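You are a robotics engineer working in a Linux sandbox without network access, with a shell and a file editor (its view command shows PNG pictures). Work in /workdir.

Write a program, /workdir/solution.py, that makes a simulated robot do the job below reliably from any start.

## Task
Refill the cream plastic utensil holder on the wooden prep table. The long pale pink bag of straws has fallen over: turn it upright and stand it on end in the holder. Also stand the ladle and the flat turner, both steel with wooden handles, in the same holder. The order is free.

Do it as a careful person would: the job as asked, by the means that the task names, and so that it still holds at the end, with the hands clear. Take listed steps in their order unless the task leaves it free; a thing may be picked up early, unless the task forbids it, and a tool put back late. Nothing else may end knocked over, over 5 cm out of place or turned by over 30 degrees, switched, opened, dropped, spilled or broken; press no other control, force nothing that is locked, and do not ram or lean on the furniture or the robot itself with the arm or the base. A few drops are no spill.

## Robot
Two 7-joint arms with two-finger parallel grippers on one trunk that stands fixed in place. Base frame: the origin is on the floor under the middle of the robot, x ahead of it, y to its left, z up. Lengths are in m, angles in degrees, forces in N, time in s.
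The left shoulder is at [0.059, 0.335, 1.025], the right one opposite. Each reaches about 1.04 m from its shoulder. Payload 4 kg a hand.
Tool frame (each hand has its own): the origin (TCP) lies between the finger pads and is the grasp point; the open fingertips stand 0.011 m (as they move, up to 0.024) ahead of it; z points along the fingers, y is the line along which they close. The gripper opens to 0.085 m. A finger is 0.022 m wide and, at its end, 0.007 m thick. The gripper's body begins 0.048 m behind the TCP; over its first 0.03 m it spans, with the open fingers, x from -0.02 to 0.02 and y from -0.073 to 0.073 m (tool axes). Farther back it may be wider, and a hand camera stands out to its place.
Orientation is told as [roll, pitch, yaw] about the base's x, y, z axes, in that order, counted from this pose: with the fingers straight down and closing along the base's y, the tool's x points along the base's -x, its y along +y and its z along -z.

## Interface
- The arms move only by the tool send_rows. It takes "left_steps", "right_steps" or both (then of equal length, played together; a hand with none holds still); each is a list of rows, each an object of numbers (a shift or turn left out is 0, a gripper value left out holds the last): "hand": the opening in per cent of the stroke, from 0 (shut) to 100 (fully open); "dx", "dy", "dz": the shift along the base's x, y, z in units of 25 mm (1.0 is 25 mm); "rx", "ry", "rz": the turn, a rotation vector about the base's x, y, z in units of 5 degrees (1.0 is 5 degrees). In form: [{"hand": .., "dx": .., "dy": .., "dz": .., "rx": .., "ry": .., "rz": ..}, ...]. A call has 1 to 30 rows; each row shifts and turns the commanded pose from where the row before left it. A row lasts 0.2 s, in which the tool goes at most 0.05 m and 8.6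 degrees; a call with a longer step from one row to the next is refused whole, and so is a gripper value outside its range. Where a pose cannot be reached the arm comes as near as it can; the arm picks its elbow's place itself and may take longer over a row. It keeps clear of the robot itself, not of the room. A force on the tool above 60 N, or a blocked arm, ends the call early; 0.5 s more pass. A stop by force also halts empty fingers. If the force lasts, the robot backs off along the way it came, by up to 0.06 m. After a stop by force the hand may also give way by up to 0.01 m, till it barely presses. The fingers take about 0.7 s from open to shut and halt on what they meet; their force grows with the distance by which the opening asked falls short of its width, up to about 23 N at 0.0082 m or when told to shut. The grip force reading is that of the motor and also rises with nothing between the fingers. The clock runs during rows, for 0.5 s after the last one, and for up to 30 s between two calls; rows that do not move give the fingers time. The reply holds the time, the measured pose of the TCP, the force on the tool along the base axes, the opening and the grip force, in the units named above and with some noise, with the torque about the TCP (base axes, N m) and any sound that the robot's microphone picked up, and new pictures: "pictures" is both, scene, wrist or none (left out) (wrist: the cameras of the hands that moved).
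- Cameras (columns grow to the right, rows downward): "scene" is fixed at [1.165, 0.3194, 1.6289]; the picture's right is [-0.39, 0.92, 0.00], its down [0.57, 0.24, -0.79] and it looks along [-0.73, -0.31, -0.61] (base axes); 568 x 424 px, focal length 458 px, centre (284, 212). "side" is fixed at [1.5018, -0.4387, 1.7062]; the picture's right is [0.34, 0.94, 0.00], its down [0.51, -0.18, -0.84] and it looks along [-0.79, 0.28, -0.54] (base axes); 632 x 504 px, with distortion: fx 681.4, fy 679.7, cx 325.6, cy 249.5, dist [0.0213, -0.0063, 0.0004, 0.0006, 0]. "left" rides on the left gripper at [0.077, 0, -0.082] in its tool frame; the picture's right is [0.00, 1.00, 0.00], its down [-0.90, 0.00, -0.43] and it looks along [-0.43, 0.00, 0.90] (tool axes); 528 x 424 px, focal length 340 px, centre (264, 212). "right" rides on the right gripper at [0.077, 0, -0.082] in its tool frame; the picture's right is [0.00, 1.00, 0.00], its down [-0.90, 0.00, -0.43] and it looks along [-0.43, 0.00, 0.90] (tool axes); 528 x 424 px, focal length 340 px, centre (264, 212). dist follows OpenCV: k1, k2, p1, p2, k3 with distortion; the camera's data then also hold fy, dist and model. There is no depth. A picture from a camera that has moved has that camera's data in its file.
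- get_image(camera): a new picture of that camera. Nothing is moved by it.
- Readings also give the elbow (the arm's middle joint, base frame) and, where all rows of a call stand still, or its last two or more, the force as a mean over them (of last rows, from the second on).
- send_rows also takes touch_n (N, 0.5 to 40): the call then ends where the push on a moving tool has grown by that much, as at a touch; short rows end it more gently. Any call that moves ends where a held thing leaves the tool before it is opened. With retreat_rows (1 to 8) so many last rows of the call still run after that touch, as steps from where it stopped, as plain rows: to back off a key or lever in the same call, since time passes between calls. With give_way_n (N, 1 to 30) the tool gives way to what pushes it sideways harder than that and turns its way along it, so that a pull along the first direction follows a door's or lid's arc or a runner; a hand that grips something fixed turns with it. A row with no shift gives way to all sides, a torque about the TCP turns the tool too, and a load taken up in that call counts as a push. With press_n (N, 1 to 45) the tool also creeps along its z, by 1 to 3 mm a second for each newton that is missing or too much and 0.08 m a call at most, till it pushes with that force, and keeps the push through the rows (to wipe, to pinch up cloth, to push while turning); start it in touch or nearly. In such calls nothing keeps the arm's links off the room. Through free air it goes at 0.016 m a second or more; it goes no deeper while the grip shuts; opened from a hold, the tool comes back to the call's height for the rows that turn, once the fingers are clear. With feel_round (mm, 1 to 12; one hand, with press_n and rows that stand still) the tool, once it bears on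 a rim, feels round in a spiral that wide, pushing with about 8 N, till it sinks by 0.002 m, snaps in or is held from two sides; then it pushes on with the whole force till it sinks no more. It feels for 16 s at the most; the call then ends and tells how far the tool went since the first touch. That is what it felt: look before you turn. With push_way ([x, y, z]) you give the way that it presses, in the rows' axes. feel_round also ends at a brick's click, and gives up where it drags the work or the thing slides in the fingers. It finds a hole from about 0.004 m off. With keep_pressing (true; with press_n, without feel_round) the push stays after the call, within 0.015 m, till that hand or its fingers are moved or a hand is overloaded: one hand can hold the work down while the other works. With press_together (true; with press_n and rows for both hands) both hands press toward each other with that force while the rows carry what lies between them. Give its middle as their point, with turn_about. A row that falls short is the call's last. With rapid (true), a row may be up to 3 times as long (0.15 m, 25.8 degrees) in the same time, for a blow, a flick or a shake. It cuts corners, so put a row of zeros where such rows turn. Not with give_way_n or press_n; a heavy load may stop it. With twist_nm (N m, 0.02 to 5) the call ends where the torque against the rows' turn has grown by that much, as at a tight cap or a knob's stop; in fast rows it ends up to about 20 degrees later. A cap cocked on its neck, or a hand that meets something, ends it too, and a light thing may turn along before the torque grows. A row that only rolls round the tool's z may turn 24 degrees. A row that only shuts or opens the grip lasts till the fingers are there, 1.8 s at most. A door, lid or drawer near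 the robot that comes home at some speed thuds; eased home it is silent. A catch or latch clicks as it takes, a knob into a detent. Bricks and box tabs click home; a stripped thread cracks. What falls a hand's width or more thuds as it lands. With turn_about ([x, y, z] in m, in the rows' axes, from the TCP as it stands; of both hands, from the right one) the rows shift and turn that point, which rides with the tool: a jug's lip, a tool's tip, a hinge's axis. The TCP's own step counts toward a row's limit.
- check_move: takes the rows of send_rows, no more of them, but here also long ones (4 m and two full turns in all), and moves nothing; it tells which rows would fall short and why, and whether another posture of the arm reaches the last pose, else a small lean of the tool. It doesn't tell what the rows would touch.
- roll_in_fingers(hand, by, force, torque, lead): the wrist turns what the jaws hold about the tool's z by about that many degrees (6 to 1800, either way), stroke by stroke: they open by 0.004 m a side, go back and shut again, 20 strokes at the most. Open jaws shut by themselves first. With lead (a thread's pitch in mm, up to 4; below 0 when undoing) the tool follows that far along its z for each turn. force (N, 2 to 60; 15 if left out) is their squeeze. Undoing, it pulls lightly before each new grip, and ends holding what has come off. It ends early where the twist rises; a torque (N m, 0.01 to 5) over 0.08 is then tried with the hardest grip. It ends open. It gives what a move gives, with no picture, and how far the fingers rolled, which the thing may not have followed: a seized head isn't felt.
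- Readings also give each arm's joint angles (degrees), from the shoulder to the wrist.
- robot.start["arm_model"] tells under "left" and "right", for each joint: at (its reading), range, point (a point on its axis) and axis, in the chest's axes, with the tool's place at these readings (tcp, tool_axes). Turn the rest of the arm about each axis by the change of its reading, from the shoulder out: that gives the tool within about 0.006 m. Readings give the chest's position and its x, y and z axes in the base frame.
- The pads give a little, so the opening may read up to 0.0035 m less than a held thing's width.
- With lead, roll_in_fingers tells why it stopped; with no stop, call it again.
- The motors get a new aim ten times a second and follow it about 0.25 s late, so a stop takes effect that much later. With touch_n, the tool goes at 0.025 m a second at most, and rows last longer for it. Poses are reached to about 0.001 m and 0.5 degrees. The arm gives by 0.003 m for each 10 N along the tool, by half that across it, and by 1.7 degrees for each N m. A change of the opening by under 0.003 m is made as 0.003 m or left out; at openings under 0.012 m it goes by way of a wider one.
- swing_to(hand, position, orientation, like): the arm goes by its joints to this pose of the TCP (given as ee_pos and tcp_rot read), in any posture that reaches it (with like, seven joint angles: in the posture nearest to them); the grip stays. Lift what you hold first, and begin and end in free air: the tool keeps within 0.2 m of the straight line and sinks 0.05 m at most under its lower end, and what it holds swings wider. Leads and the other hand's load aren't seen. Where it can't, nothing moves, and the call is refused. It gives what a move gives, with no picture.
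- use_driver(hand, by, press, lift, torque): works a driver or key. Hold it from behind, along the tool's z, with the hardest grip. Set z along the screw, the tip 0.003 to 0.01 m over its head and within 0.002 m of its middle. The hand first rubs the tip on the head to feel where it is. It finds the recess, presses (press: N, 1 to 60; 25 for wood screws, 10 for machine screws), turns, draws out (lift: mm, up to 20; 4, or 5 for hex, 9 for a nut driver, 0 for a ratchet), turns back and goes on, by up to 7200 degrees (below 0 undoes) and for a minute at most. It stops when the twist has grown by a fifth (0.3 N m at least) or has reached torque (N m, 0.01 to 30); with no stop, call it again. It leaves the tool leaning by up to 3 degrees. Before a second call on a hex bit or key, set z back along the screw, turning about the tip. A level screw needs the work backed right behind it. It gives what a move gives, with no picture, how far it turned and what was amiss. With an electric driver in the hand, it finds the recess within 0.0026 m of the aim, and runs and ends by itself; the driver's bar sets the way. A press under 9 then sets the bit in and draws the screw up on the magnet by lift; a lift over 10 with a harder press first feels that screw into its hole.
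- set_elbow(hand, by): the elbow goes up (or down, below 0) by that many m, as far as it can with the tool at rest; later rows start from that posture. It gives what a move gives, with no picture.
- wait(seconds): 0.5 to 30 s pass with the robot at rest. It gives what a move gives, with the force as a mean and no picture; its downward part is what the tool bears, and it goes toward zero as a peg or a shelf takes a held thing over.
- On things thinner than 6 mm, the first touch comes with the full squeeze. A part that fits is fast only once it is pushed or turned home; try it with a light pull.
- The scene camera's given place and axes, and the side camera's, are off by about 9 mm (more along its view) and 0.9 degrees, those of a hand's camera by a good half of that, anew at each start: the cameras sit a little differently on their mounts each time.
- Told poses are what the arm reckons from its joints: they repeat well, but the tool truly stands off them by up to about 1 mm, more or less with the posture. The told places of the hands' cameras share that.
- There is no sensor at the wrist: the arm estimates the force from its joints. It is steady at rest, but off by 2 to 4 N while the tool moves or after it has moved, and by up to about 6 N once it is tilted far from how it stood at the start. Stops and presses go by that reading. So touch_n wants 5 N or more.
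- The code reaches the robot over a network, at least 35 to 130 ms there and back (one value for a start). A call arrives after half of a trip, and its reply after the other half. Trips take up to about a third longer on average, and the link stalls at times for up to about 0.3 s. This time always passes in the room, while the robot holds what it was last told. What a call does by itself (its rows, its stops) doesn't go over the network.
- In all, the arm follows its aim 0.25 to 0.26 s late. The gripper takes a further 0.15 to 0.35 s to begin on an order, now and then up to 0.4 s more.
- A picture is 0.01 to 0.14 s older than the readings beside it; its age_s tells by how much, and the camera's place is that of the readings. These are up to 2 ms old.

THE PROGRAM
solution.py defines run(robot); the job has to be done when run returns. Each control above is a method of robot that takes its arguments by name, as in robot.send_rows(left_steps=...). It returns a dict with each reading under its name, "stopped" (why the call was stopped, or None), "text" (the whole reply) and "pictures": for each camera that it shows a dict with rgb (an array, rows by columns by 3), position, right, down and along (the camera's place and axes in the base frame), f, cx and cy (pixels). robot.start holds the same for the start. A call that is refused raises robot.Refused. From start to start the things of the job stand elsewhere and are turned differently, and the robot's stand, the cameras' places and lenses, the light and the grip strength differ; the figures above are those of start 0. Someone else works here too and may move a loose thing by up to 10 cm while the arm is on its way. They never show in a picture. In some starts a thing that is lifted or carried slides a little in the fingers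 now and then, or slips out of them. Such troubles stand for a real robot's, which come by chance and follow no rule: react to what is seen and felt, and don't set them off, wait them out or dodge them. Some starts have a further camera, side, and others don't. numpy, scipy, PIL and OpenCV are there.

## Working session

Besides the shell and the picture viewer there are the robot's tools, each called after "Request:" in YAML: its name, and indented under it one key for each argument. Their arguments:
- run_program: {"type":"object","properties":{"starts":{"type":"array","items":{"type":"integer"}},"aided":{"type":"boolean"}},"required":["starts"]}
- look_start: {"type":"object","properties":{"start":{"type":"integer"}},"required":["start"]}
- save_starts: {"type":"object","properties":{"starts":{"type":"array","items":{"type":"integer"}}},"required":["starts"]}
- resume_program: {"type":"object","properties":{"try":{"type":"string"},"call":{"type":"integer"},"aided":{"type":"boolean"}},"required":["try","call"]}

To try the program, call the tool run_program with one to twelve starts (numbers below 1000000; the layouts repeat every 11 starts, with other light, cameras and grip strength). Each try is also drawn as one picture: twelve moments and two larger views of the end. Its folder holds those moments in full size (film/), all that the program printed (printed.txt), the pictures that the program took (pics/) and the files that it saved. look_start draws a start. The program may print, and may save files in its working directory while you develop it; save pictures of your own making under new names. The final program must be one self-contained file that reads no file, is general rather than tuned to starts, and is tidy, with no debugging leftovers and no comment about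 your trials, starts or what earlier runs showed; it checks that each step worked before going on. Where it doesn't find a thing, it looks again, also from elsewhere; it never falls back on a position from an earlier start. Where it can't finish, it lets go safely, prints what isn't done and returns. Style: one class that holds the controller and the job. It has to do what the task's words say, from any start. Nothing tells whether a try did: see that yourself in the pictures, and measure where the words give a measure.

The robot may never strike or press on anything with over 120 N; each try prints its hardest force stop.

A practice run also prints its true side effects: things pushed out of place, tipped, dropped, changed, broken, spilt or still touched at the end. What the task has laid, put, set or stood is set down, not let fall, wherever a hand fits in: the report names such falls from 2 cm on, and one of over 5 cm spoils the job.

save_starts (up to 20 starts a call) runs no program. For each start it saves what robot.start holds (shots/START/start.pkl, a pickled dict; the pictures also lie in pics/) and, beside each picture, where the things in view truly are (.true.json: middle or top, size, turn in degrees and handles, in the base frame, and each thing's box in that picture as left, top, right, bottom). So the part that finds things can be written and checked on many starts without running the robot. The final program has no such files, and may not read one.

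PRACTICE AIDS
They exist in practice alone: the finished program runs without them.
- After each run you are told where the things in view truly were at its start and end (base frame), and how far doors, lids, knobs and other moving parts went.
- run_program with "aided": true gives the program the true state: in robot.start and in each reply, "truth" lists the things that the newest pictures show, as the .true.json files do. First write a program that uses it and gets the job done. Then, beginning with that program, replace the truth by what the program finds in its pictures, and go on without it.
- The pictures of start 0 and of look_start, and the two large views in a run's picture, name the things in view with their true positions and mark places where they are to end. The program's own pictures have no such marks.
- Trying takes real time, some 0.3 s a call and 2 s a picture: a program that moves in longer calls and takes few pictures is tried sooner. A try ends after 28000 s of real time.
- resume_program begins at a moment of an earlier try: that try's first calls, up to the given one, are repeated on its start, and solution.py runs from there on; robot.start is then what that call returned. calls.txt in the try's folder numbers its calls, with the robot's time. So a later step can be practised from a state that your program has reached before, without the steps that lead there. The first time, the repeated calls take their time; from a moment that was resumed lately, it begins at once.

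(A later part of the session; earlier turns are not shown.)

Request:
run_program:
  starts: [32,33,34,35,36,37,38,39,40,41,42,43]

```text
start 32: the program ran to its end; ended at 249 s after 179 calls; force stops 0; side effects: none; picture: runs/030_start32/film.png
truly, at the start (base frame, m): ladle middle [0.638, 0.298, 0.793], turned -78.0 degrees; turner middle [0.52, 0.34, 0.784], turned 90.0 degrees; straw bag middle [0.577, -0.31, 0.795], turned 169.0 degrees; utensil holder middle [0.564, -0.031, 0.885], turned 107.0 degrees
truly, at the end (base frame, m): ladle middle [0.603, -0.072, 0.922], turned 141.0 degrees; turner middle [0.545, -0.08, 0.933], turned 47.0 degrees; straw bag middle [0.549, 0.007, 0.864]; sour plum jar middle [0.53, -0.48, 0.88], turned 90.0 degrees
truly, parts that move: morning pill box sunday lid turns from 0 (shut) to 110 (open) degrees: -0 at the start, -0 to -0 on the way, -0 at the end; morning pill box saturday lid turns from 0 (shut) to 110 (open) degrees: -0 at the start, -0 to -0 on the way, -0 at the end; morning pill box friday lid turns from 0 (shut) to 110 (open) degrees: -0 at the start, -0 to -0 on the way, -0 at the end; morning pill box thursday lid turns from 0 (shut) to 110 (open) degrees: -0 at the start, -0 to -0 on the way, -0 at the end; morning pill box wednesday lid turns from 0 (shut) to 110 (open) degrees: -0 at the start, -0 to -0 on the way, -0 at the end; morning pill box tuesday lid turns from 0 (shut) to 110 (open) degrees: -0 at the start, -0 to -0 on the way, -0 at the end; morning pill box monday lid turns from 0 (shut) to 110 (open) degrees: -0 at the start, -0 to -0 on the way, -0 at the end
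249 All three stand in the holder.

start 33: the program ran to its end; ended at 420 s after 301 calls; force stops 0; side effects: none; picture: runs/030_start33/film.png
truly, at the start (base frame, m): ladle middle [0.58, 0.342, 0.793], turned 90.0 degrees; turner middle [0.47, 0.34, 0.784], turned 90.0 degrees; straw bag middle [0.527, -0.31, 0.795], turned 169.0 degrees; utensil holder middle [0.471, 0.02, 0.885], turned 82.0 degrees
truly, at the end (base frame, m): ladle middle [0.487, -0.03, 0.921], turned 119.0 degrees; turner middle [0.433, -0.014, 0.933], turned 22.0 degrees; straw bag middle [0.474, 0.063, 0.866]; sour plum jar middle [0.48, -0.48, 0.88], turned 90.0 degrees; morning pill box friday lid middle [0.691, 0.37, 0.804], turned to -0.0 degrees (shut 0.0, open 110.0); morning pill box thursday lid middle [0.691, 0.4, 0.804], turned to -0.0 degrees (shut 0.0, open 110.0); morning pill box saturday lid middle [0.691, 0.34, 0.804], turned to -0.0 degrees (shut 0.0, open 110.0)
truly, parts that move: morning pill box friday lid turns from 0 (shut) to 110 (open) degrees: -0 at the start, -0 to -0 on the way, -0 at the end; morning pill box thursday lid turns from 0 (shut) to 110 (open) degrees: -0 at the start, -0 to -0 on the way, -0 at the end; morning pill box saturday lid turns from 0 (shut) to 110 (open) degrees: -0 at the start, -0 to -0 on the way, -0 at the end; morning pill box wednesday lid turns from 0 (shut) to 110 (open) degrees: -0 at the start, -0 to -0 on the way, -0 at the end; morning pill box sunday lid turns from 0 (shut) to 110 (open) degrees: -0 at the start, -0 to -0 on the way, -0 at the end; morning pill box tuesday lid turns from 0 (shut) to 110 (open) degrees: -0 at the start, -0 to -0 on the way, -0 at the end; morning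 pill box monday lid turns from 0 (shut) to 110 (open) degrees: -0 at the start, -0 to -0 on the way, -0 at the end
186 Trouble: stopped in row 4 (left hand): the held thing left the tool; the commanded pose is now the measured one
251 Trouble: the turner is no longer where it was
420 All three stand in the holder.

start 34: the program ran to its end; ended at 327 s after 233 calls; force stops 1, the hardest at 94 N; side effects: utensil box was pushed out of place; picture: runs/030_start34/film.png
truly, at the start (base frame, m): ladle middle [0.622, 0.357, 0.793], turned 87.0 degrees; turner middle [0.52, 0.34, 0.784], turned 90.0 degrees; straw bag middle [0.576, -0.31, 0.795], turned 169.0 degrees; utensil holder middle [0.496, 0.081, 0.885], turned 95.0 degrees
truly, at the end (base frame, m): ladle middle [0.646, -0.305, 0.922], turned 110.0 degrees; utensil box top [0.641, -0.251, 0.784], turned -110.0 degrees; turner middle [0.599, -0.262, 0.933], turned -20.0 degrees; straw bag middle [0.477, -0.164, 0.792]; sour plum jar middle [0.53, -0.48, 0.88], turned 90.0 degrees; utensil holder middle [0.641, -0.251, 0.885], turned -110.0 degrees
truly, parts that move: morning pill box sunday lid turns from 0 (shut) to 110 (open) degrees: -0 at the start, -0 to -0 on the way, -0 at the end; morning pill box saturday lid turns from 0 (shut) to 110 (open) degrees: -0 at the start, -0 to -0 on the way, -0 at the end; morning pill box friday lid turns from 0 (shut) to 110 (open) degrees: -0 at the start, -0 to -0 on the way, -0 at the end; morning pill box thursday lid turns from 0 (shut) to 110 (open) degrees: -0 at the start, -0 to -0 on the way, -0 at the end; morning pill box wednesday lid turns from 0 (shut) to 110 (open) degrees: -0 at the start, -0 to -0 on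 the way, -0 at the end; morning pill box tuesday lid turns from 0 (shut) to 110 (open) degrees: -0 at the start, -0 to -0 on the way, -0 at the end; morning pill box monday lid turns from 0 (shut) to 110 (open) degrees: -0 at the start, -0 to -0 on the way, -0 at the end
65 Trouble: the bag did not go into the holder
327 Not seen standing in the holder: bag

start 35: the program ran to its end; ended at 293 s after 215 calls; force stops 0; side effects: none; picture: runs/030_start35/film.png
truly, at the start (base frame, m): ladle middle [0.58, 0.342, 0.793], turned 90.0 degrees; turner middle [0.478, 0.271, 0.784], turned -93.0 degrees; straw bag middle [0.528, -0.314, 0.795], turned 179.0 degrees; utensil holder middle [0.611, -0.175, 0.885], turned 90.0 degrees
truly, at the end (base frame, m): ladle middle [0.632, -0.221, 0.92], turned 132.0 degrees; turner middle [0.647, -0.142, 0.934], turned -180.0 degrees; straw bag middle [0.601, -0.133, 0.866]; sour plum jar middle [0.48, -0.48, 0.88], turned 90.0 degrees; utensil holder middle [0.611, -0.175, 0.885], turned 90.0 degrees; morning pill box friday lid middle [0.691, 0.37, 0.804], turned to -0.0 degrees (shut 0.0, open 110.0); morning pill box thursday lid middle [0.691, 0.4, 0.804], turned to -0.0 degrees (shut 0.0, open 110.0); morning pill box saturday lid middle [0.691, 0.34, 0.804], turned to -0.0 degrees (shut 0.0, open 110.0); morning pill box wednesday lid middle [0.691, 0.43, 0.804], turned to -0.0 degrees (shut 0.0, open 110.0)
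truly, parts that move: morning pill box friday lid turns from 0 (shut) to 110 (open) degrees: -0 at the start, -0 to -0 on the way, -0 at the end; morning pill box thursday lid turns from 0 (shut) to 110 (open) degrees: -0 at the start, -0 to -0 on the way, -0 at the end; morning pill box saturday lid turns from 0 (shut) to 110 (open) degrees: -0 at the start, -0 to -0 on the way, -0 at the end; morning pill box wednesday lid turns from 0 (shut) to 110 (open) degrees: -0 at the start, -0 to -0 on the way, -0 at the end; morning pill box sunday lid turns from 0 (shut) to 110 (open) degrees: -0 at the start, -0 to -0 on the way, -0 at the end; morning pill box tuesday lid turns from 0 (shut) to 110 (open) degrees: -0 at the start, -0 to -0 on the way, -0 at the end; morning pill box monday lid turns from 0 (shut) to 110 (open) degrees: -0 at the start, -0 to -0 on the way, -0 at the end
293 All three stand in the holder.

start 36: the program ran to its end; ended at 238 s after 176 calls; force stops 0; side effects: none; picture: runs/030_start36/film.png
truly, at the start (base frame, m): ladle middle [0.509, 0.342, 0.793], turned 89.0 degrees; turner middle [0.407, 0.384, 0.784], turned 86.0 degrees; straw bag middle [0.476, -0.31, 0.795], turned 169.0 degrees; utensil holder middle [0.506, 0.071, 0.885], turned 21.0 degrees
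truly, at the end (base frame, m): ladle middle [0.469, 0.031, 0.922], turned 64.0 degrees; turner middle [0.466, 0.091, 0.933], turned -83.0 degrees; straw bag middle [0.54, 0.097, 0.867]; sour plum jar middle [0.43, -0.48, 0.88], turned 90.0 degrees; morning pill box friday lid middle [0.641, 0.37, 0.804], turned to -0.0 degrees (shut 0.0, open 110.0); morning pill box thursday lid middle [0.641, 0.4, 0.804], turned to -0.0 degrees (shut 0.0, open 110.0); morning pill box saturday lid middle [0.641, 0.34, 0.804], turned to -0.0 degrees (shut 0.0, open 110.0); morning pill box wednesday lid middle [0.641, 0.43, 0.804], turned to -0.0 degrees (shut 0.0, open 110.0); morning pill box sunday lid middle [0.641, 0.31, 0.804], turned to -0.0 degrees (shut 0.0, open 110.0); morning pill box tuesday lid middle [0.641, 0.46, 0.804], turned to -0.0 degrees (shut 0.0, open 110.0); garlic clove middle [0.651, -0.42, 0.795], turned 90.0 degrees; morning pill box monday lid middle [0.641, 0.49, 0.804], turned to -0.0 degrees (shut 0.0, open 110.0); morning pill box middle [0.645, 0.4, 0.791], turned -90.0 degrees; utensil holder middle [0.507, 0.071, 0.885], turned 22.0 degrees; garlic clove middle [0.669, -0.42, 0.795], turned 90.0 degrees; sauce dish middle [0.66, -0.42, 0.791], turned 90.0 degrees
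truly, parts that move: morning pill box friday lid turns from 0 (shut) to 110 (open) degrees: -0 at the start, -0 to -0 on the way, -0 at the end; morning pill box thursday lid turns from 0 (shut) to 110 (open) degrees: -0 at the start, -0 to -0 on the way, -0 at the end; morning pill box saturday lid turns from 0 (shut) to 110 (open) degrees: -0 at the start, -0 to -0 on the way, -0 at the end; morning pill box wednesday lid turns from 0 (shut) to 110 (open) degrees: -0 at the start, -0 to -0 on the way, -0 at the end; morning pill box sunday lid turns from 0 (shut) to 110 (open) degrees: -0 at the start, -0 to -0 on the way, -0 at the end; morning pill box tuesday lid turns from 0 (shut) to 110 (open) degrees: -0 at the start, -0 to -0 on the way, -0 at the end; morning pill box monday lid turns from 0 (shut) to 110 (open) degrees: -0 at the start, -0 to -0 on the way, -0 at the end
238 All three stand in the holder.

start 37: the program ran to its end; ended at 283 s after 219 calls; force stops 0; side effects: none; picture: runs/030_start37/film.png
truly, at the start (base frame, m): ladle middle [0.54, 0.215, 0.793], turned 93.0 degrees; turner middle [0.42, 0.111, 0.784], turned 92.0 degrees; straw bag middle [0.476, -0.36, 0.795], turned 169.0 degrees; utensil holder middle [0.516, -0.178, 0.885], turned -34.0 degrees; stone pestle middle [0.69, -0.215, 0.865], turned 90.0 degrees; sour plum jar middle [0.43, -0.53, 0.88], turned 90.0 degrees
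truly, at the end (base frame, m): ladle middle [0.471, -0.176, 0.924], turned 7.0 degrees; turner middle [0.504, -0.129, 0.933], turned -109.0 degrees; straw bag middle [0.546, -0.202, 0.868]; sour plum jar middle [0.43, -0.53, 0.88], turned 90.0 degrees; utensil holder middle [0.516, -0.178, 0.885], turned -34.0 degrees; morning pill box wednesday lid middle [0.641, 0.38, 0.804], turned to -0.0 degrees (shut 0.0, open 110.0); morning pill box thursday lid middle [0.641, 0.35, 0.804], turned to -0.0 degrees (shut 0.0, open 110.0); morning pill box tuesday lid middle [0.641, 0.41, 0.804], turned to -0.0 degrees (shut 0.0, open 110.0); morning pill box friday lid middle [0.641, 0.32, 0.804], turned to -0.0 degrees (shut 0.0, open 110.0); morning pill box monday lid middle [0.641, 0.44, 0.804], turned to -0.0 degrees (shut 0.0, open 110.0); morning pill box saturday lid middle [0.641, 0.29, 0.804], turned to -0.0 degrees (shut 0.0, open 110.0); morning pill box sunday lid middle [0.641, 0.26, 0.804], turned to -0.0 degrees (shut 0.0, open 110.0); stone pestle middle [0.69, -0.215, 0.865], turned 90.0 degrees; morning pill box middle [0.645, 0.35, 0.791], turned -90.0 degrees; garlic clove middle [0.651, -0.47, 0.795], turned 90.0 degrees
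truly, parts that move: morning pill box wednesday lid turns from 0 (shut) to 110 (open) degrees: -0 at the start, -0 to -0 on the way, -0 at the end; morning pill box tuesday lid turns from 0 (shut) to 110 (open) degrees: -0 at the start, -0 to -0 on the way, -0 at the end; morning pill box thursday lid turns from 0 (shut) to 110 (open) degrees: -0 at the start, -0 to -0 on the way, -0 at the end; morning pill box monday lid turns from 0 (shut) to 110 (open) degrees: -0 at the start, -0 to -0 on the way, -0 at the end; morning pill box friday lid turns from 0 (shut) to 110 (open) degrees: -0 at the start, -0 to -0 on the way, -0 at the end; morning pill box saturday lid turns from 0 (shut) to 110 (open) degrees: -0 at the start, -0 to -0 on the way, -0 at the end; morning pill box sunday lid turns from 0 (shut) to 110 (open) degrees: -0 at the start, -0 to -0 on the way, -0 at the end
282 All three stand in the holder.

start 38: the program ran to its end; ended at 232 s after 174 calls; force stops 0; side effects: none; picture: runs/030_start38/film.png
truly, at the start (base frame, m): ladle middle [0.588, 0.501, 0.793], turned -91.0 degrees; turner middle [0.47, 0.34, 0.784], turned 90.0 degrees; straw bag middle [0.526, -0.31, 0.795], turned 169.0 degrees; utensil holder middle [0.545, -0.025, 0.885], turned -139.0 degrees
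truly, at the end (base frame, m): ladle middle [0.522, -0.075, 0.922], turned 81.0 degrees; turner middle [0.491, -0.022, 0.935], turned -21.0 degrees; straw bag middle [0.565, 0.012, 0.859]; sour plum jar middle [0.48, -0.48, 0.88], turned 90.0 degrees; morning pill box friday lid middle [0.691, 0.37, 0.804], turned to -0.0 degrees (shut 0.0, open 110.0); morning pill box thursday lid middle [0.691, 0.4, 0.804], turned to -0.0 degrees (shut 0.0, open 110.0); morning pill box saturday lid middle [0.691, 0.34, 0.804], turned to -0.0 degrees (shut 0.0, open 110.0)
truly, parts that move: morning pill box friday lid turns from 0 (shut) to 110 (open) degrees: -0 at the start, -0 to -0 on the way, -0 at the end; morning pill box thursday lid turns from 0 (shut) to 110 (open) degrees: -0 at the start, -0 to -0 on the way, -0 at the end; morning pill box saturday lid turns from 0 (shut) to 110 (open) degrees: -0 at the start, -0 to -0 on the way, -0 at the end; morning pill box sunday lid turns from 0 (shut) to 110 (open) degrees: -0 at the start, -0 to -0 on the way, -0 at the end; morning pill box wednesday lid turns from 0 (shut) to 110 (open) degrees: -0 at the start, -0 to -0 on the way, -0 at the end; morning pill box tuesday lid turns from 0 (shut) to 110 (open) degrees: -0 at the start, -0 to -0 on the way, -0 at the end; morning pill box monday lid turns from 0 (shut) to 110 (open) degrees: -0 at the start, -0 to -0 on the way, -0 at the end; meat mincer crank turns from 0 (shut) to 360 (open) degrees: 0 at the start, 0 to 0 on the way, 0 at the end
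231 All three stand in the holder.

start 39: the program ran to its end; ended at 355 s after 260 calls; force stops 0; side effects: none; picture: runs/030_start39/film.png
truly, at the start (base frame, m): ladle middle [0.63, 0.342, 0.793], turned 90.0 degrees; turner middle [0.495, 0.38, 0.784], turned -93.0 degrees; straw bag middle [0.576, -0.31, 0.795], turned 169.0 degrees; utensil holder middle [0.531, 0.051, 0.885], turned -67.0 degrees
truly, at the end (base frame, m): ladle middle [0.576, 0.014, 0.932], turned 137.0 degrees; turner middle [0.477, 0.075, 0.942], turned -24.0 degrees; straw bag middle [0.53, 0.035, 0.81]; sour plum jar middle [0.53, -0.48, 0.88], turned 90.0 degrees
truly, parts that move: morning pill box sunday lid turns from 0 (shut) to 110 (open) degrees: -0 at the start, -0 to -0 on the way, -0 at the end; morning pill box saturday lid turns from 0 (shut) to 110 (open) degrees: -0 at the start, -0 to -0 on the way, -0 at the end; morning pill box friday lid turns from 0 (shut) to 110 (open) degrees: -0 at the start, -0 to -0 on the way, -0 at the end; morning pill box thursday lid turns from 0 (shut) to 110 (open) degrees: -0 at the start, -0 to -0 on the way, -0 at the end; morning pill box wednesday lid turns from 0 (shut) to 110 (open) degrees: -0 at the start, -0 to -0 on the way, -0 at the end; morning pill box tuesday lid turns from 0 (shut) to 110 (open) degrees: -0 at the start, -0 to -0 on the way, -0 at the end; morning pill box monday lid turns from 0 (shut) to 110 (open) degrees: -0 at the start, -0 to -0 on the way, -0 at the end
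83 Trouble: the bag is not seen in the holder
354 Not seen standing in the holder: bag

start 40: the program ran to its end; ended at 459 s after 353 calls; force stops 0; side effects: none; picture: runs/030_start40/film.png
truly, at the start (base frame, m): ladle middle [0.58, 0.292, 0.793], turned 90.0 degrees; turner middle [0.476, 0.368, 0.784], turned 89.0 degrees; straw bag middle [0.526, -0.36, 0.795], turned 169.0 degrees; utensil holder middle [0.499, 0.007, 0.885], turned -7.0 degrees
truly, at the end (base frame, m): ladle middle [0.447, -0.008, 0.921], turned 38.0 degrees; utensil box top [0.499, 0.007, 0.784], turned -7.0 degrees; turner middle [0.518, -0.03, 0.934], turned 68.0 degrees; straw bag middle [0.542, 0.012, 0.867]; sour plum jar middle [0.48, -0.53, 0.88], turned 90.0 degrees; morning pill box wednesday lid middle [0.691, 0.38, 0.804], turned to -0.0 degrees (shut 0.0, open 110.0); morning pill box thursday lid middle [0.691, 0.35, 0.804], turned to -0.0 degrees (shut 0.0, open 110.0); morning pill box tuesday lid middle [0.691, 0.41, 0.804], turned to -0.0 degrees (shut 0.0, open 110.0)
truly, parts that move: morning pill box wednesday lid turns from 0 (shut) to 110 (open) degrees: -0 at the start, -0 to -0 on the way, -0 at the end; morning pill box tuesday lid turns from 0 (shut) to 110 (open) degrees: -0 at the start, -0 to -0 on the way, -0 at the end; morning pill box thursday lid turns from 0 (shut) to 110 (open) degrees: -0 at the start, -0 to -0 on the way, -0 at the end; morning pill box sunday lid turns from 0 (shut) to 110 (open) degrees: -0 at the start, -0 to -0 on the way, -0 at the end; morning pill box saturday lid turns from 0 (shut) to 110 (open) degrees: -0 at the start, -0 to -0 on the way, -0 at the end; morning pill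 box friday lid turns from 0 (shut) to 110 (open) degrees: -0 at the start, -0 to -0 on the way, -0 at the end; morning pill box monday lid turns from 0 (shut) to 110 (open) degrees: -0 at the start, -0 to -0 on the way, -0 at the end
189 Trouble: the turner is no longer where it was
295 Trouble: stopped in row 5 (left hand): the held thing left the tool; the commanded pose is now the measured one
357 Trouble: stopped in row 5 (left hand): the held thing left the tool; the commanded pose is now the measured one
459 All three stand in the holder.

start 41: the program ran to its end; ended at 471 s after 374 calls; force stops 0; side effects: none; picture: runs/030_start41/film.png
truly, at the start (base frame, m): ladle middle [0.576, 0.329, 0.793], turned 99.0 degrees; turner middle [0.47, 0.34, 0.784], turned 90.0 degrees; straw bag middle [0.526, -0.31, 0.795], turned 169.0 degrees; utensil holder middle [0.506, -0.041, 0.885], turned -43.0 degrees
truly, at the end (base frame, m): ladle middle [0.494, 0.001, 0.923], turned -87.0 degrees; turner middle [0.453, -0.039, 0.941], turned 13.0 degrees; straw bag middle [0.54, -0.064, 0.866]; sour plum jar middle [0.48, -0.48, 0.88], turned 90.0 degrees; morning pill box friday lid middle [0.691, 0.37, 0.804], turned to -0.0 degrees (shut 0.0, open 110.0); morning pill box thursday lid middle [0.691, 0.4, 0.804], turned to -0.0 degrees (shut 0.0, open 110.0); morning pill box saturday lid middle [0.691, 0.34, 0.804], turned to -0.0 degrees (shut 0.0, open 110.0)
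truly, parts that move: morning pill box friday lid turns from 0 (shut) to 110 (open) degrees: -0 at the start, -0 to -0 on the way, -0 at the end; morning pill box thursday lid turns from 0 (shut) to 110 (open) degrees: -0 at the start, -0 to -0 on the way, -0 at the end; morning pill box saturday lid turns from 0 (shut) to 110 (open) degrees: -0 at the start, -0 to -0 on the way, -0 at the end; morning pill box wednesday lid turns from 0 (shut) to 110 (open) degrees: -0 at the start, -0 to -0 on the way, -0 at the end; morning pill box sunday lid turns from 0 (shut) to 110 (open) degrees: -0 at the start, -0 to -0 on the way, -0 at the end; morning pill box tuesday lid turns from 0 (shut) to 110 (open) degrees: -0 at the start, -0 to -0 on the way, -0 at the end
182 Trouble: stopped in row 10 (left hand): the held thing left the tool; the commanded pose is now the measured one
242 Trouble: stopped in row 4 (left hand): the held thing left the tool; the commanded pose is now the measured one
307 Trouble: stopped in row 8 (left hand): the held thing left the tool; the commanded pose is now the measured one
367 Trouble: stopped in row 4 (left hand): the held thing left the tool; the commanded pose is now the measured one
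470 All three stand in the holder.

start 42: the program ran to its end; ended at 286 s after 227 calls; force stops 0; side effects: none; picture: runs/030_start42/film.png
truly, at the start (base frame, m): ladle middle [0.63, 0.342, 0.793], turned 90.0 degrees; turner middle [0.488, 0.294, 0.784], turned -85.0 degrees; straw bag middle [0.576, -0.31, 0.795], turned 169.0 degrees; utensil holder middle [0.573, -0.03, 0.885], turned -13.0 degrees
truly, at the end (base frame, m): ladle middle [0.519, -0.041, 0.921], turned 29.0 degrees; turner middle [0.543, 0.011, 0.933], turned -89.0 degrees; straw bag middle [0.61, -0.042, 0.866]; sour plum jar middle [0.53, -0.48, 0.88], turned 90.0 degrees
truly, parts that move: morning pill box sunday lid turns from 0 (shut) to 110 (open) degrees: -0 at the start, -0 to -0 on the way, -0 at the end; morning pill box saturday lid turns from 0 (shut) to 110 (open) degrees: -0 at the start, -0 to -0 on the way, -0 at the end; morning pill box friday lid turns from 0 (shut) to 110 (open) degrees: -0 at the start, -0 to -0 on the way, -0 at the end; morning pill box thursday lid turns from 0 (shut) to 110 (open) degrees: -0 at the start, -0 to -0 on the way, -0 at the end; morning pill box wednesday lid turns from 0 (shut) to 110 (open) degrees: -0 at the start, -0 to -0 on the way, -0 at the end; morning pill box tuesday lid turns from 0 (shut) to 110 (open) degrees: -0 at the start, -0 to -0 on the way, -0 at the end; morning pill box monday lid turns from 0 (shut) to 110 (open) degrees: -0 at the start, -0 to -0 on the way, -0 at the end
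173 Trouble: the turner is no longer where it was
286 All three stand in the holder.

start 43: the program ran to its end; ended at 240 s after 182 calls; force stops 0; side effects: none; picture: runs/030_start43/film.png
truly, at the start (base frame, m): ladle middle [0.638, 0.298, 0.793], turned -78.0 degrees; turner middle [0.52, 0.34, 0.784], turned 90.0 degrees; straw bag middle [0.576, -0.31, 0.795], turned 169.0 degrees; utensil holder middle [0.564, -0.031, 0.885], turned 107.0 degrees
truly, at the end (base frame, m): ladle middle [0.603, -0.072, 0.922], turned 142.0 degrees; turner middle [0.545, -0.081, 0.933], turned 47.0 degrees; straw bag middle [0.547, 0.006, 0.862]; sour plum jar middle [0.53, -0.48, 0.88], turned 90.0 degrees
truly, parts that move: morning pill box sunday lid turns from 0 (shut) to 110 (open) degrees: -0 at the start, -0 to -0 on the way, -0 at the end; morning pill box saturday lid turns from 0 (shut) to 110 (open) degrees: -0 at the start, -0 to -0 on the way, -0 at the end; morning pill box friday lid turns from 0 (shut) to 110 (open) degrees: -0 at the start, -0 to -0 on the way, -0 at the end; morning pill box thursday lid turns from 0 (shut) to 110 (open) degrees: -0 at the start, -0 to -0 on the way, -0 at the end; morning pill box wednesday lid turns from 0 (shut) to 110 (open) degrees: -0 at the start, -0 to -0 on the way, -0 at the end; morning pill box tuesday lid turns from 0 (shut) to 110 (open) degrees: -0 at the start, -0 to -0 on the way, -0 at the end; morning pill box monday lid turns from 0 (shut) to 110 (open) degrees: -0 at the start, -0 to -0 on the way, -0 at the end
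239 All three stand in the holder.
```

```bash
cd /workdir; ls runs/030_start34; cat runs/030_start34/trace.txt | cut -c1-220 | head -80
```

```text
calls.txt
film
film.png
log.pkl
pics
printed.txt
solution.py
trace.txt
17 advance left -3.107
17 advance right 0.683
17 holder 0.796 [0.496 0.082 0.78 ] 95.438
17 table 0.779
17 scene 0.844 [-0.011  0.006  0.   ]
17 ladle 0.957 1.0 [0.622 0.358 0.783] 86.731
17 turner 0.945 1.0 [0.52  0.34  0.783] 89.933
17 bag 0.184 0.008 [ 0.575 -0.312  0.794] 79.581
17 == bag real 77.576
40 watch [0.187 0.165 1.192] [ 0.677 -0.182 -0.713] -0.938
40 way right 0.694 (0.021, 8, 1) heading 95.438 [0.029 0.    0.018]
43   moved right [ 0.589 -0.236  1.059] [25. 35. 23. 57. -5. 92. 74.] 0.085
43 bag 0.197 0.007 [ 0.576 -0.31   0.794] 78.937
44   moved right [ 0.59  -0.234  0.928] [25. 39. 21. 74. -6. 71. 72.] 0.085
44 bag 0.205 0.007 [ 0.575 -0.309  0.794] 78.837
46   moved right [ 0.591 -0.233  0.854] [26. 45. 21. 79. -8. 62. 72.] 0.085
46 holder 0.815 [0.497 0.081 0.779] 94.876
46 bag 0.194 0.009 [ 0.576 -0.306  0.794] 79.182
49   felt right [ 0.591 -0.233  0.809] [-0.001  0.    -0.   ] [-0.3, 0.0, 0.5]
52   grip right 0 0.002 33.3
54   moved right [ 0.59  -0.233  1.059] [25. 35. 22. 57. -5. 92. 73.] 0.002
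58   moved right [0.495 0.095 1.211] [ 26.  26.   5.  61. -48.  80.  76.] 0.002
59 holder 0.85 [0.497 0.082 0.779] 94.932
59 hang 804 [-0.027 -0.019 -0.145]
64   moved right [0.492 0.119 1.018] [ 31.  31.   3.  85. -48.  53.  95.] 0.002
64 outside 1 1
66 stopped stopped in row 4 (right hand): the force on the tool changed by as much as was asked; the commanded pose now l
66   felt right [0.496 0.119 1.019] [-0.002 -0.002 -0.047] [0.9, 1.1, 10.6]
Trouble: the bag did not go into the holder
72 stopped stopped in row 26 (right hand): the force on the tool passed its limit at 94 N (the readings are from after th
73 stopped stopped in row 3 (right hand): the held thing left the tool; the commanded pose is now the measured one
91 holder 0.75 [ 0.641 -0.25   0.779] 69.77
91 ladle 0.97 1.0 [0.622 0.358 0.783] 86.752
91 turner 0.958 1.0 [0.52  0.341 0.783] 89.923
105 holder 0.926 [ 0.642 -0.25   0.779] 69.8
105 straws 0
128 holder 0.85 [ 0.642 -0.25   0.779] 69.832
128 ladle 0.97 1.0 [0.622 0.358 0.783] 86.804
128 turner 0.959 1.0 [0.52  0.341 0.783] 89.895
142 holder 0.928 [ 0.642 -0.25   0.779] 69.538
142 straws 0
171 holder 0.872 [ 0.642 -0.25   0.779] 69.755
171 ladle 0.951 1.0 [0.622 0.358 0.783] 86.808
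171 turner 0.948 1.0 [0.52  0.341 0.783] 89.939
187 holder 0.89 [ 0.642 -0.249  0.779] 69.89
187 straws 0
187 == ladle real 694.71
208 watch [ 0.401 -0.388  1.259] [ 0.824  0.472 -0.314] -0.906
208 way left 0.524 (0.035, 10, 1) heading -34.51 [-0.034 -0.014  0.001]
211   moved left [0.616 0.246 1.058] [21. 38. 15. 52.  1. 92. 85.] 0.085
211 again ladle 0.944 0.003
212   moved left [0.615 0.249 0.926] [22. 41. 16. 71. -1. 70. 84.] 0.045
212 again ladle 0.858 0.001
214   moved left [0.616 0.248 0.852] [22. 46. 15. 76. -1. 60. 83.] 0.045
214 holder 0.858 [ 0.641 -0.249  0.779] 69.654
214 again ladle 0.81 0.001
217   felt left [0.615 0.248 0.807] [ 0.001 -0.    -0.   ] [-0.1, -0.9, -0.3]
219   grip left 0 0.018 38.4
221   moved left [0.615 0.248 1.057] [20. 37. 14. 53.  1. 92. 85.] 0.018
226   moved left [ 0.646 -0.299  1.279] [ 66.  40.  32.  49.  -0.  24. -18.] 0.018
228 holder 0.77 [ 0.641 -0.249  0.779] 69.822
228 in hand ladle 0.756 [0.001 0.    0.004] -0.087
229   moved left [ 0.647 -0.298  1.275] [ 66.  40.  32.  50.  -1.  23. -18.] 0.018
241 stopped stopped in row 22 (left hand): the force on the tool changed by as much as was asked; the commanded pose now l
241   felt left [ 0.646 -0.299  1.033] [-0.     0.001 -0.018] [0.4, 2.7, -0.7]
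241 holder 0.827 [ 0.641 -0.248  0.779] 69.388
242   grip left 0.045 0.045 0.1
244   moved left [ 0.647 -0.298  1.104] [ 73.  48.  39.  73.  -4.  -3. -24.] 0.045
246   moved left [ 0.646 -0.298  1.16 ] [ 71.  44.  37.  68.  -2.   4. -21.] 0.085
251 holder 0.879 [ 0.642 -0.249  0.779] 69.788
251 ladle in holder 0.855 [-0.03  -0.013 -0.011] [-0.142 -0.117  0.983]
251 straws 0
251 == turner real 885.072
269 watch [ 0.401 -0.388  1.26 ] [ 0.824  0.472 -0.314] -0.766
269 way left 0.479 (0.035, 10, 1) heading -20.212 [-0.026  0.023  0.004]
272   moved left [0.52  0.222 1.056] [  8.  26. -18.  73.  17.  87.  63.] 0.085
272 again turner 0.962 0.001
274   moved left [0.521 0.222 0.927] [  8.  32. -17.  88.  20.  66.  58.] 0.045
274 again turner 0.906 0.002
276   moved left [0.519 0.223 0.853] [  9.  38. -15.  94.  23.  55.  54.] 0.045
```

```bash
cd /workdir/dev; wc -l p*.py; cat p4_job.py
```

```text
  273 p0_head.py
  288 p1_move.py
  478 p2_see.py
  183 p3_plan.py
  290 p4_job.py
 1512 total

    # ---------------------------------------------------------------- taking stock

    def tour(self, offset):
        """Pictures of the whole table from both hands."""
        self.rest()
        views = [self.look(hand) for hand in HANDS]
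        for position, yaw, pitch in TOUR[1:]:
            stop = np.add(position, offset)
            self.play({hand: [self.tour_pose(hand, stop, yaw, pitch)] for hand in HANDS}, 0.9)
            views += [self.look(hand) for hand in HANDS]
        return views

    def take_stock(self):
        """Find the holder, what stands in it and what lies on the table, looking again if need be."""
        views = []
        for offset in ((0, 0, 0), (0, 0.16, 0.02), (-0.06, -0.04, 0.06)):
            first = not views and self.holder is None
            if first:
                views = [self.make_view(hand, self.robot.start["pictures"][hand]) for hand in HANDS]
            views += self.tour(offset)
            for hand in HANDS if first else ():
                self.calibrate(hand, [view for view in views if view["camera"] == hand])
            if not self.attempt(self.find_holder, views):
                continue
            if self.table_edge is None:
                self.find_table(views)
                self.align_scene_camera()
            found = self.find_utensils(views, set(UTENSILS) - self.standing)
            found["bag"] = self.find_bag(views)
            self.lying = {name: pose for name, pose in found.items()
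                          if pose is not None and name not in self.standing}
            self.inside = {name: pose for name, pose in self.inside.items() if name not in self.lying}
            self.clutter = self.find_clutter(views)
            if len(self.lying) < len(LENGTH):
                self.check_holder([])
            if all(name in self.lying or name in self.standing for name in LENGTH):
                return

    def look_into_holder(self):
        """Pictures of the holder's mouth from several sides, steeply from above."""
        views, target = [], place(self.holder, RIM * Z)
        for hand in sorted(HANDS, key=lambda hand: np.linalg.norm(self.pose(hand)[:3, 3] - target)):
            start = self.pose(hand)
            for _ in range(3):
                goals = [(tool, apart(start, tool))
                         for tool in self.viewpoints(target, 0.3, (62, 74, 84))
                         if all(np.linalg.norm((tool @ CAMERA_MOUNT - view["pose"])[:3, 3]) > 0.1
                                for view in views)]
                if not self.travel(hand, goals):
                    break
                views.append(self.look(hand))
            if len(views) >= 2:
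                break
            self.rest()
        return views

    def check_holder(self, side_views):
        """Look in the holder for all that does not lie on the table, and note how it stands."""
        views = self.look_into_holder()
        self.find_holder(views + side_views)
        self.standing = set()
        for name in sorted(set(UTENSILS) - set(self.lying), key=lambda name: (name not in self.inside, name)):
            pose = self.find_utensil_inside(views + side_views, name)
            if pose is not None:
                self.inside[name] = pose
                self.standing.add(name)
        straws = self.find_bag_inside(views)
        self.trace("straws", len(straws), *([straws.min(0), straws.mean(0), straws.max(0)] if len(straws) else []))  # DEV
        if "bag" in self.lying:
            self.straws = np.empty((0, 3))
        elif len(straws) > 100:
            self.straws = straws
            low, high = np.percentile(straws, [2, 98], axis=0)
            if high[2] > 0.125 and high[0] - low[0] < 0.097:
                self.standing.add("bag")

    # ---------------------------------------------------------------- the job

    def look_again(self, name, hand):
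        """The pose of the thing under a hand. It is an error if it has been moved far."""
        view, old = self.look(hand), self.lying[name]
        if name == "bag":
            pose = self.find_bag([view], old)
        else:
            support, pose = self.best_fit([self.without_holder(view)], name, [old], self.flat_twists)
            self.trace("again", name, support, apart(old, pose))  # DEV
            pose = pose if support > 0.5 else None
        top = shift((LENGTH[name] - 0.03) * Z)
        if pose is None or apart(old @ top, pose @ top) > 0.03:
            raise RuntimeError(f"the {name} is no longer where it was")
        return pose

    def watch_holder(self, hand):
        """Make sure, with the idle hand's camera, that the holder is where the hand expects it."""
        if self.find_holder([self.look(OTHER[hand])]) > 2 * MOVED:
            raise RuntimeError("the holder has been moved")

    def shut(self, hand):
        """Shut the fingers. Where they stall on thin film with little force, they pinch anew."""
        self.grip(hand, 0)
        for _ in range(3):
            if self.opening(hand) < 0.008 and self.now[hand + "_grasp_force"] < 14:
                self.grip(hand, 0.008)
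                self.grip(hand, 0)

    def pick(self, name, way, gently=False):
        """Take a lying thing up and carry it to the first of the way's straight poses."""
        hand, distance = way["hand"], way["shape"][0]
        self.move(hand, way["legs"][0][:WAYPOINTS], opening=STROKE)
        for height in (0.12, 0.045):
            self.lying[name] = self.look_again(name, hand)
            tool = self.grasp(name, self.lying[name], *way["shape"])
            self.move(hand, [raised(tool, height)], opening=APPROACH[name])
        self.watch_holder(hand)
        self.look_again(name, hand)
        self.grasps_tried.append((name, *way["shape"]))
        if self.feel(hand, tool) > 0.008:
            raise RuntimeError(f"the fingers met something over the {name}")
        if gently:
            self.grip(hand, 0.02)
        else:
            self.shut(hand)
        self.holding, self.trail = (name, hand), []
        least, most = GRIP_WIDTH["bag" if name == "bag" else "handle" if distance < HANDLE_LENGTH else "shaft"]
        if not least < self.opening(hand) < most:
            raise RuntimeError(f"the fingers did not close on the {name}")
        self.move(hand, [raised(tool, HOVER)], 0.6)
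        self.move(hand, way["legs"][1][:WAYPOINTS], 0.7)

    def line_up(self, name, hand, grip):
        """Carry a held thing to above the best place for it in the holder. Returns the way."""
        slots = self.slots(name)
        way = self.choose(self.extend([self.way_so_far(hand)],
                                      lambda _: self.insertions(name, grip, slots), name))
        if way is None:
            raise RuntimeError(f"the {name} cannot be lined up with the holder")
        self.move(hand, way["legs"][0][:WAYPOINTS], 0.6)
        return way

    def aim(self, name, way):
        """Over the holder, see how the thing sits in the hand. Returns the way that puts it in."""
        hand = way["hand"]
        for _ in range(4):
            self.now.update(self.robot.wait(seconds=0.8))
            views = [self.look(camera) for camera in (OTHER[hand], hand)]
            self.find_holder(views)
            grip = BAG_GRIP if name == "bag" else self.find_in_hand(views[:1], name, hand, way["grip"])
            if grip is None or self.opening(hand) < EMPTY:
                raise RuntimeError(f"the {name} is not seen in the hand")
            for poses, _, notes in self.insertions(name, grip, [(way["slot"], 0)]):
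                if apart(self.pose(hand), poses[0]) < 0.02 and self.in_reach(hand, poses):
                    return dict(way, poses=poses, **notes)
            way = self.line_up(name, hand, grip)
        raise RuntimeError(f"the {name} does not keep still in the hand")

    def lower_bag(self, way):
        """Let the bag down into the holder and let go of it.

        Its foot lands short of its top, so that it leans toward the end wall. Below the rim the fingers'
        linkage would wedge between the long walls, so they part only a little until the hand has
        turned upright, which takes the linkage out without lifting the bag.
        """
        way = self.aim("bag", way)
        hand, (entry, _, goal, out, above) = way["hand"], way["poses"]
        ahead, aside = level(bearing(goal[:3, 2])), goal[:3, 1]
        points = self.find_bag_in_air(hand, hanging=True) - self.pose(hand)[:3, 3]
        points = points[points[:, 2] < -0.125]
        foot = np.median(points, axis=0) if len(points) > 100 else None
        self.trace("hang", len(points), foot @ np.c_[ahead, aside, Z] if foot is not None else None)  # DEV
        if foot is None or np.linalg.norm(foot[:2]) > 0.07:
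            raise RuntimeError("the bag does not hang straight from the hand")
        over = place(np.linalg.inv(self.holder), entry[:3, 3] + foot)[:2]
        entry = shift(self.holder[:3, :2] @ (np.clip(over, [-0.02, 0], [0.02, 0]) - over)) @ entry
        lead = foot @ ahead + BAG_LAG
        tilt, roll = np.clip(-lead / BAG_SWING, -12, 6), np.clip(np.degrees(foot @ aside / 0.15), -5, 5)
        goal = raised(goal @ turn(Y, tilt, TIPS), 0.001 * max(0, tilt))
        goal = turn(np.cross(Z, aside), roll, goal[:3, 3] + 0.02 * Z) @ goal
        landing = shift(-np.clip(lead, 0.006, 0.015) * ahead) @ goal
        self.move(hand, [entry, raised(entry, -0.1), raised(landing, 0.045)], 0.3)
        points = place(np.linalg.inv(self.holder), self.find_bag_in_air(hand, hanging=False))
        beside = np.abs(points[:, :2]) > OUTER + 0.005
        self.trace("outside", len(beside), beside.any(1).sum())  # DEV
        if beside.any(1).sum() > 60 or any(self.feel(hand, pose) > 0.012 for pose in (landing, goal)):
            raise RuntimeError("the bag did not go into the holder")
        self.holding, self.straws = None, place(way["slot"], SURFACE["bag"])
        self.grip(hand, 0.0125)
        self.move(hand, [raised(out, 0.003 - CLEAR)], 0.4)
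        self.grip(hand, 0.035)
        self.move(hand, [out], 0.2)
        self.move(hand, [above], opening=STROKE)

    def lower_utensil(self, name, way):
        """Let a utensil down until its head bears on the holder's floor, and let go of it."""
        for tolerance in (0.02, 0.02, 0.035, 0.035):
            way = self.aim(name, way)
            hand, (entry, _, goal, _, above) = way["hand"], way["poses"]
            self.move(hand, [entry], 0.3)
            if self.feel(hand, raised(goal, -0.015)) < 0.015 + tolerance:
                break
            self.blocked.append(way["slot"][:2, 3])
            self.play({hand: [entry]}, 0.3)
            if self.opening(hand) < EMPTY:
                raise RuntimeError(f"the {name} has slipped from the hand")
            way = self.line_up(name, hand, way["grip"])
        else:
            raise RuntimeError(f"something is in the {name}'s way in the holder")
        self.watch_holder(hand)
        self.holding, self.inside[name], self.blocked = None, way["slot"], []
        self.grip(hand, APPROACH[name])
        self.move(hand, [raised(self.pose(hand), 0.07)], 0.3)
        self.move(hand, [above], opening=STROKE)

    def put_in(self, name):
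        """One try at standing a thing in the holder, or at making it ready to be taken."""
        self.rest()
        slots = self.slots(name)
        way = self.choose(self.ways_in(name, self.lying[name], slots))
        if way is None:
            self.lay_aside(name, slots)
            return
        self.pick(name, way)
        if name == "bag":
            self.lower_bag(way)
        else:
            self.lower_utensil(name, way)
        del self.lying[name]
        self.check_holder([self.look(camera) for camera in HANDS])
        if name not in self.standing:
            raise RuntimeError(f"the {name} is not seen in the holder")

    def lay_aside(self, name, slots):
        """Lay a thing down at a place from which it can be taken by its top and put in."""
        picks = self.picks(name, self.lying[name], self.middle_grasps(name), 0)
        places, way = self.better_places(name, slots), None
        while way is None:
            some = list(itertools.islice(places, 5)) if picks else []
            if not some:
                self.order.sort(key=lambda other: other == name)
                raise RuntimeError(f"there is no way to take the {name} yet")
            way = self.choose(self.ways(name, picks, lambda way: self.layings(name, way["grip"], some)))
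        self.pick(name, way, gently=name == "bag")
        hand, (_, down, up) = way["hand"], way["poses"]
        self.move(hand, [raised(down, 0.1)], 0.6)
        if self.feel(hand, down) > 0.015:
            raise RuntimeError(f"something is in the way where the {name} was to lie")
        self.holding, self.lying[name] = None, way["laid"]
        self.grip(hand, APPROACH[name])
        self.move(hand, [up])

    def let_go(self):
        """After trouble: lay what is still in the hand back where it came from."""
        if not self.holding:
            return
        (name, hand), self.holding = self.holding, None
        if self.trail and self.opening(hand) > EMPTY:
            self.play({hand: [*self.trail[:0:-1], raised(self.trail[0], 0.1)]}, 0.6)
        if self.trail and self.opening(hand) > EMPTY:
            self.feel(hand, self.trail[0])
        if not self.trail or self.opening(hand) > EMPTY:
            self.grip(hand, APPROACH[name])

    def attempt(self, step, *arguments):
        """Run a step. Returns whether it went through, and tells what was amiss if not."""
        try:
            step(*arguments)
        except (RuntimeError, ValueError, cv2.error, self.robot.Refused) as trouble:
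            if isinstance(trouble, (ValueError, cv2.error)): print("0", __import__("traceback").format_exc())  # DEV
            print(f"Trouble: {trouble}")
            return False
        return True

    def work(self):
        tries = dict.fromkeys(LENGTH, 0)
        self.attempt(self.take_stock)
        while todo := [name for name in self.order if name in self.lying and tries[name] < TRIES]:
            if todo[0] in SKIP: tries[todo[0]] = 99; continue  # DEV
            tries[todo[0]] += 1
            self.trace("==", todo[0], "real", __import__("time").time() - self.began)  # DEV
            if not self.attempt(self.put_in, todo[0]):
                self.attempt(self.let_go)
                self.attempt(self.take_stock)
        self.attempt(self.rest)
        undone = ", ".join(name for name in LENGTH if name not in self.standing)
        print(f"Not seen standing in the holder: {undone}" if undone else "All three stand in the holder.")


def run(robot):
    return dev_run(robot)  # DEV
    Refill(robot).work()
```

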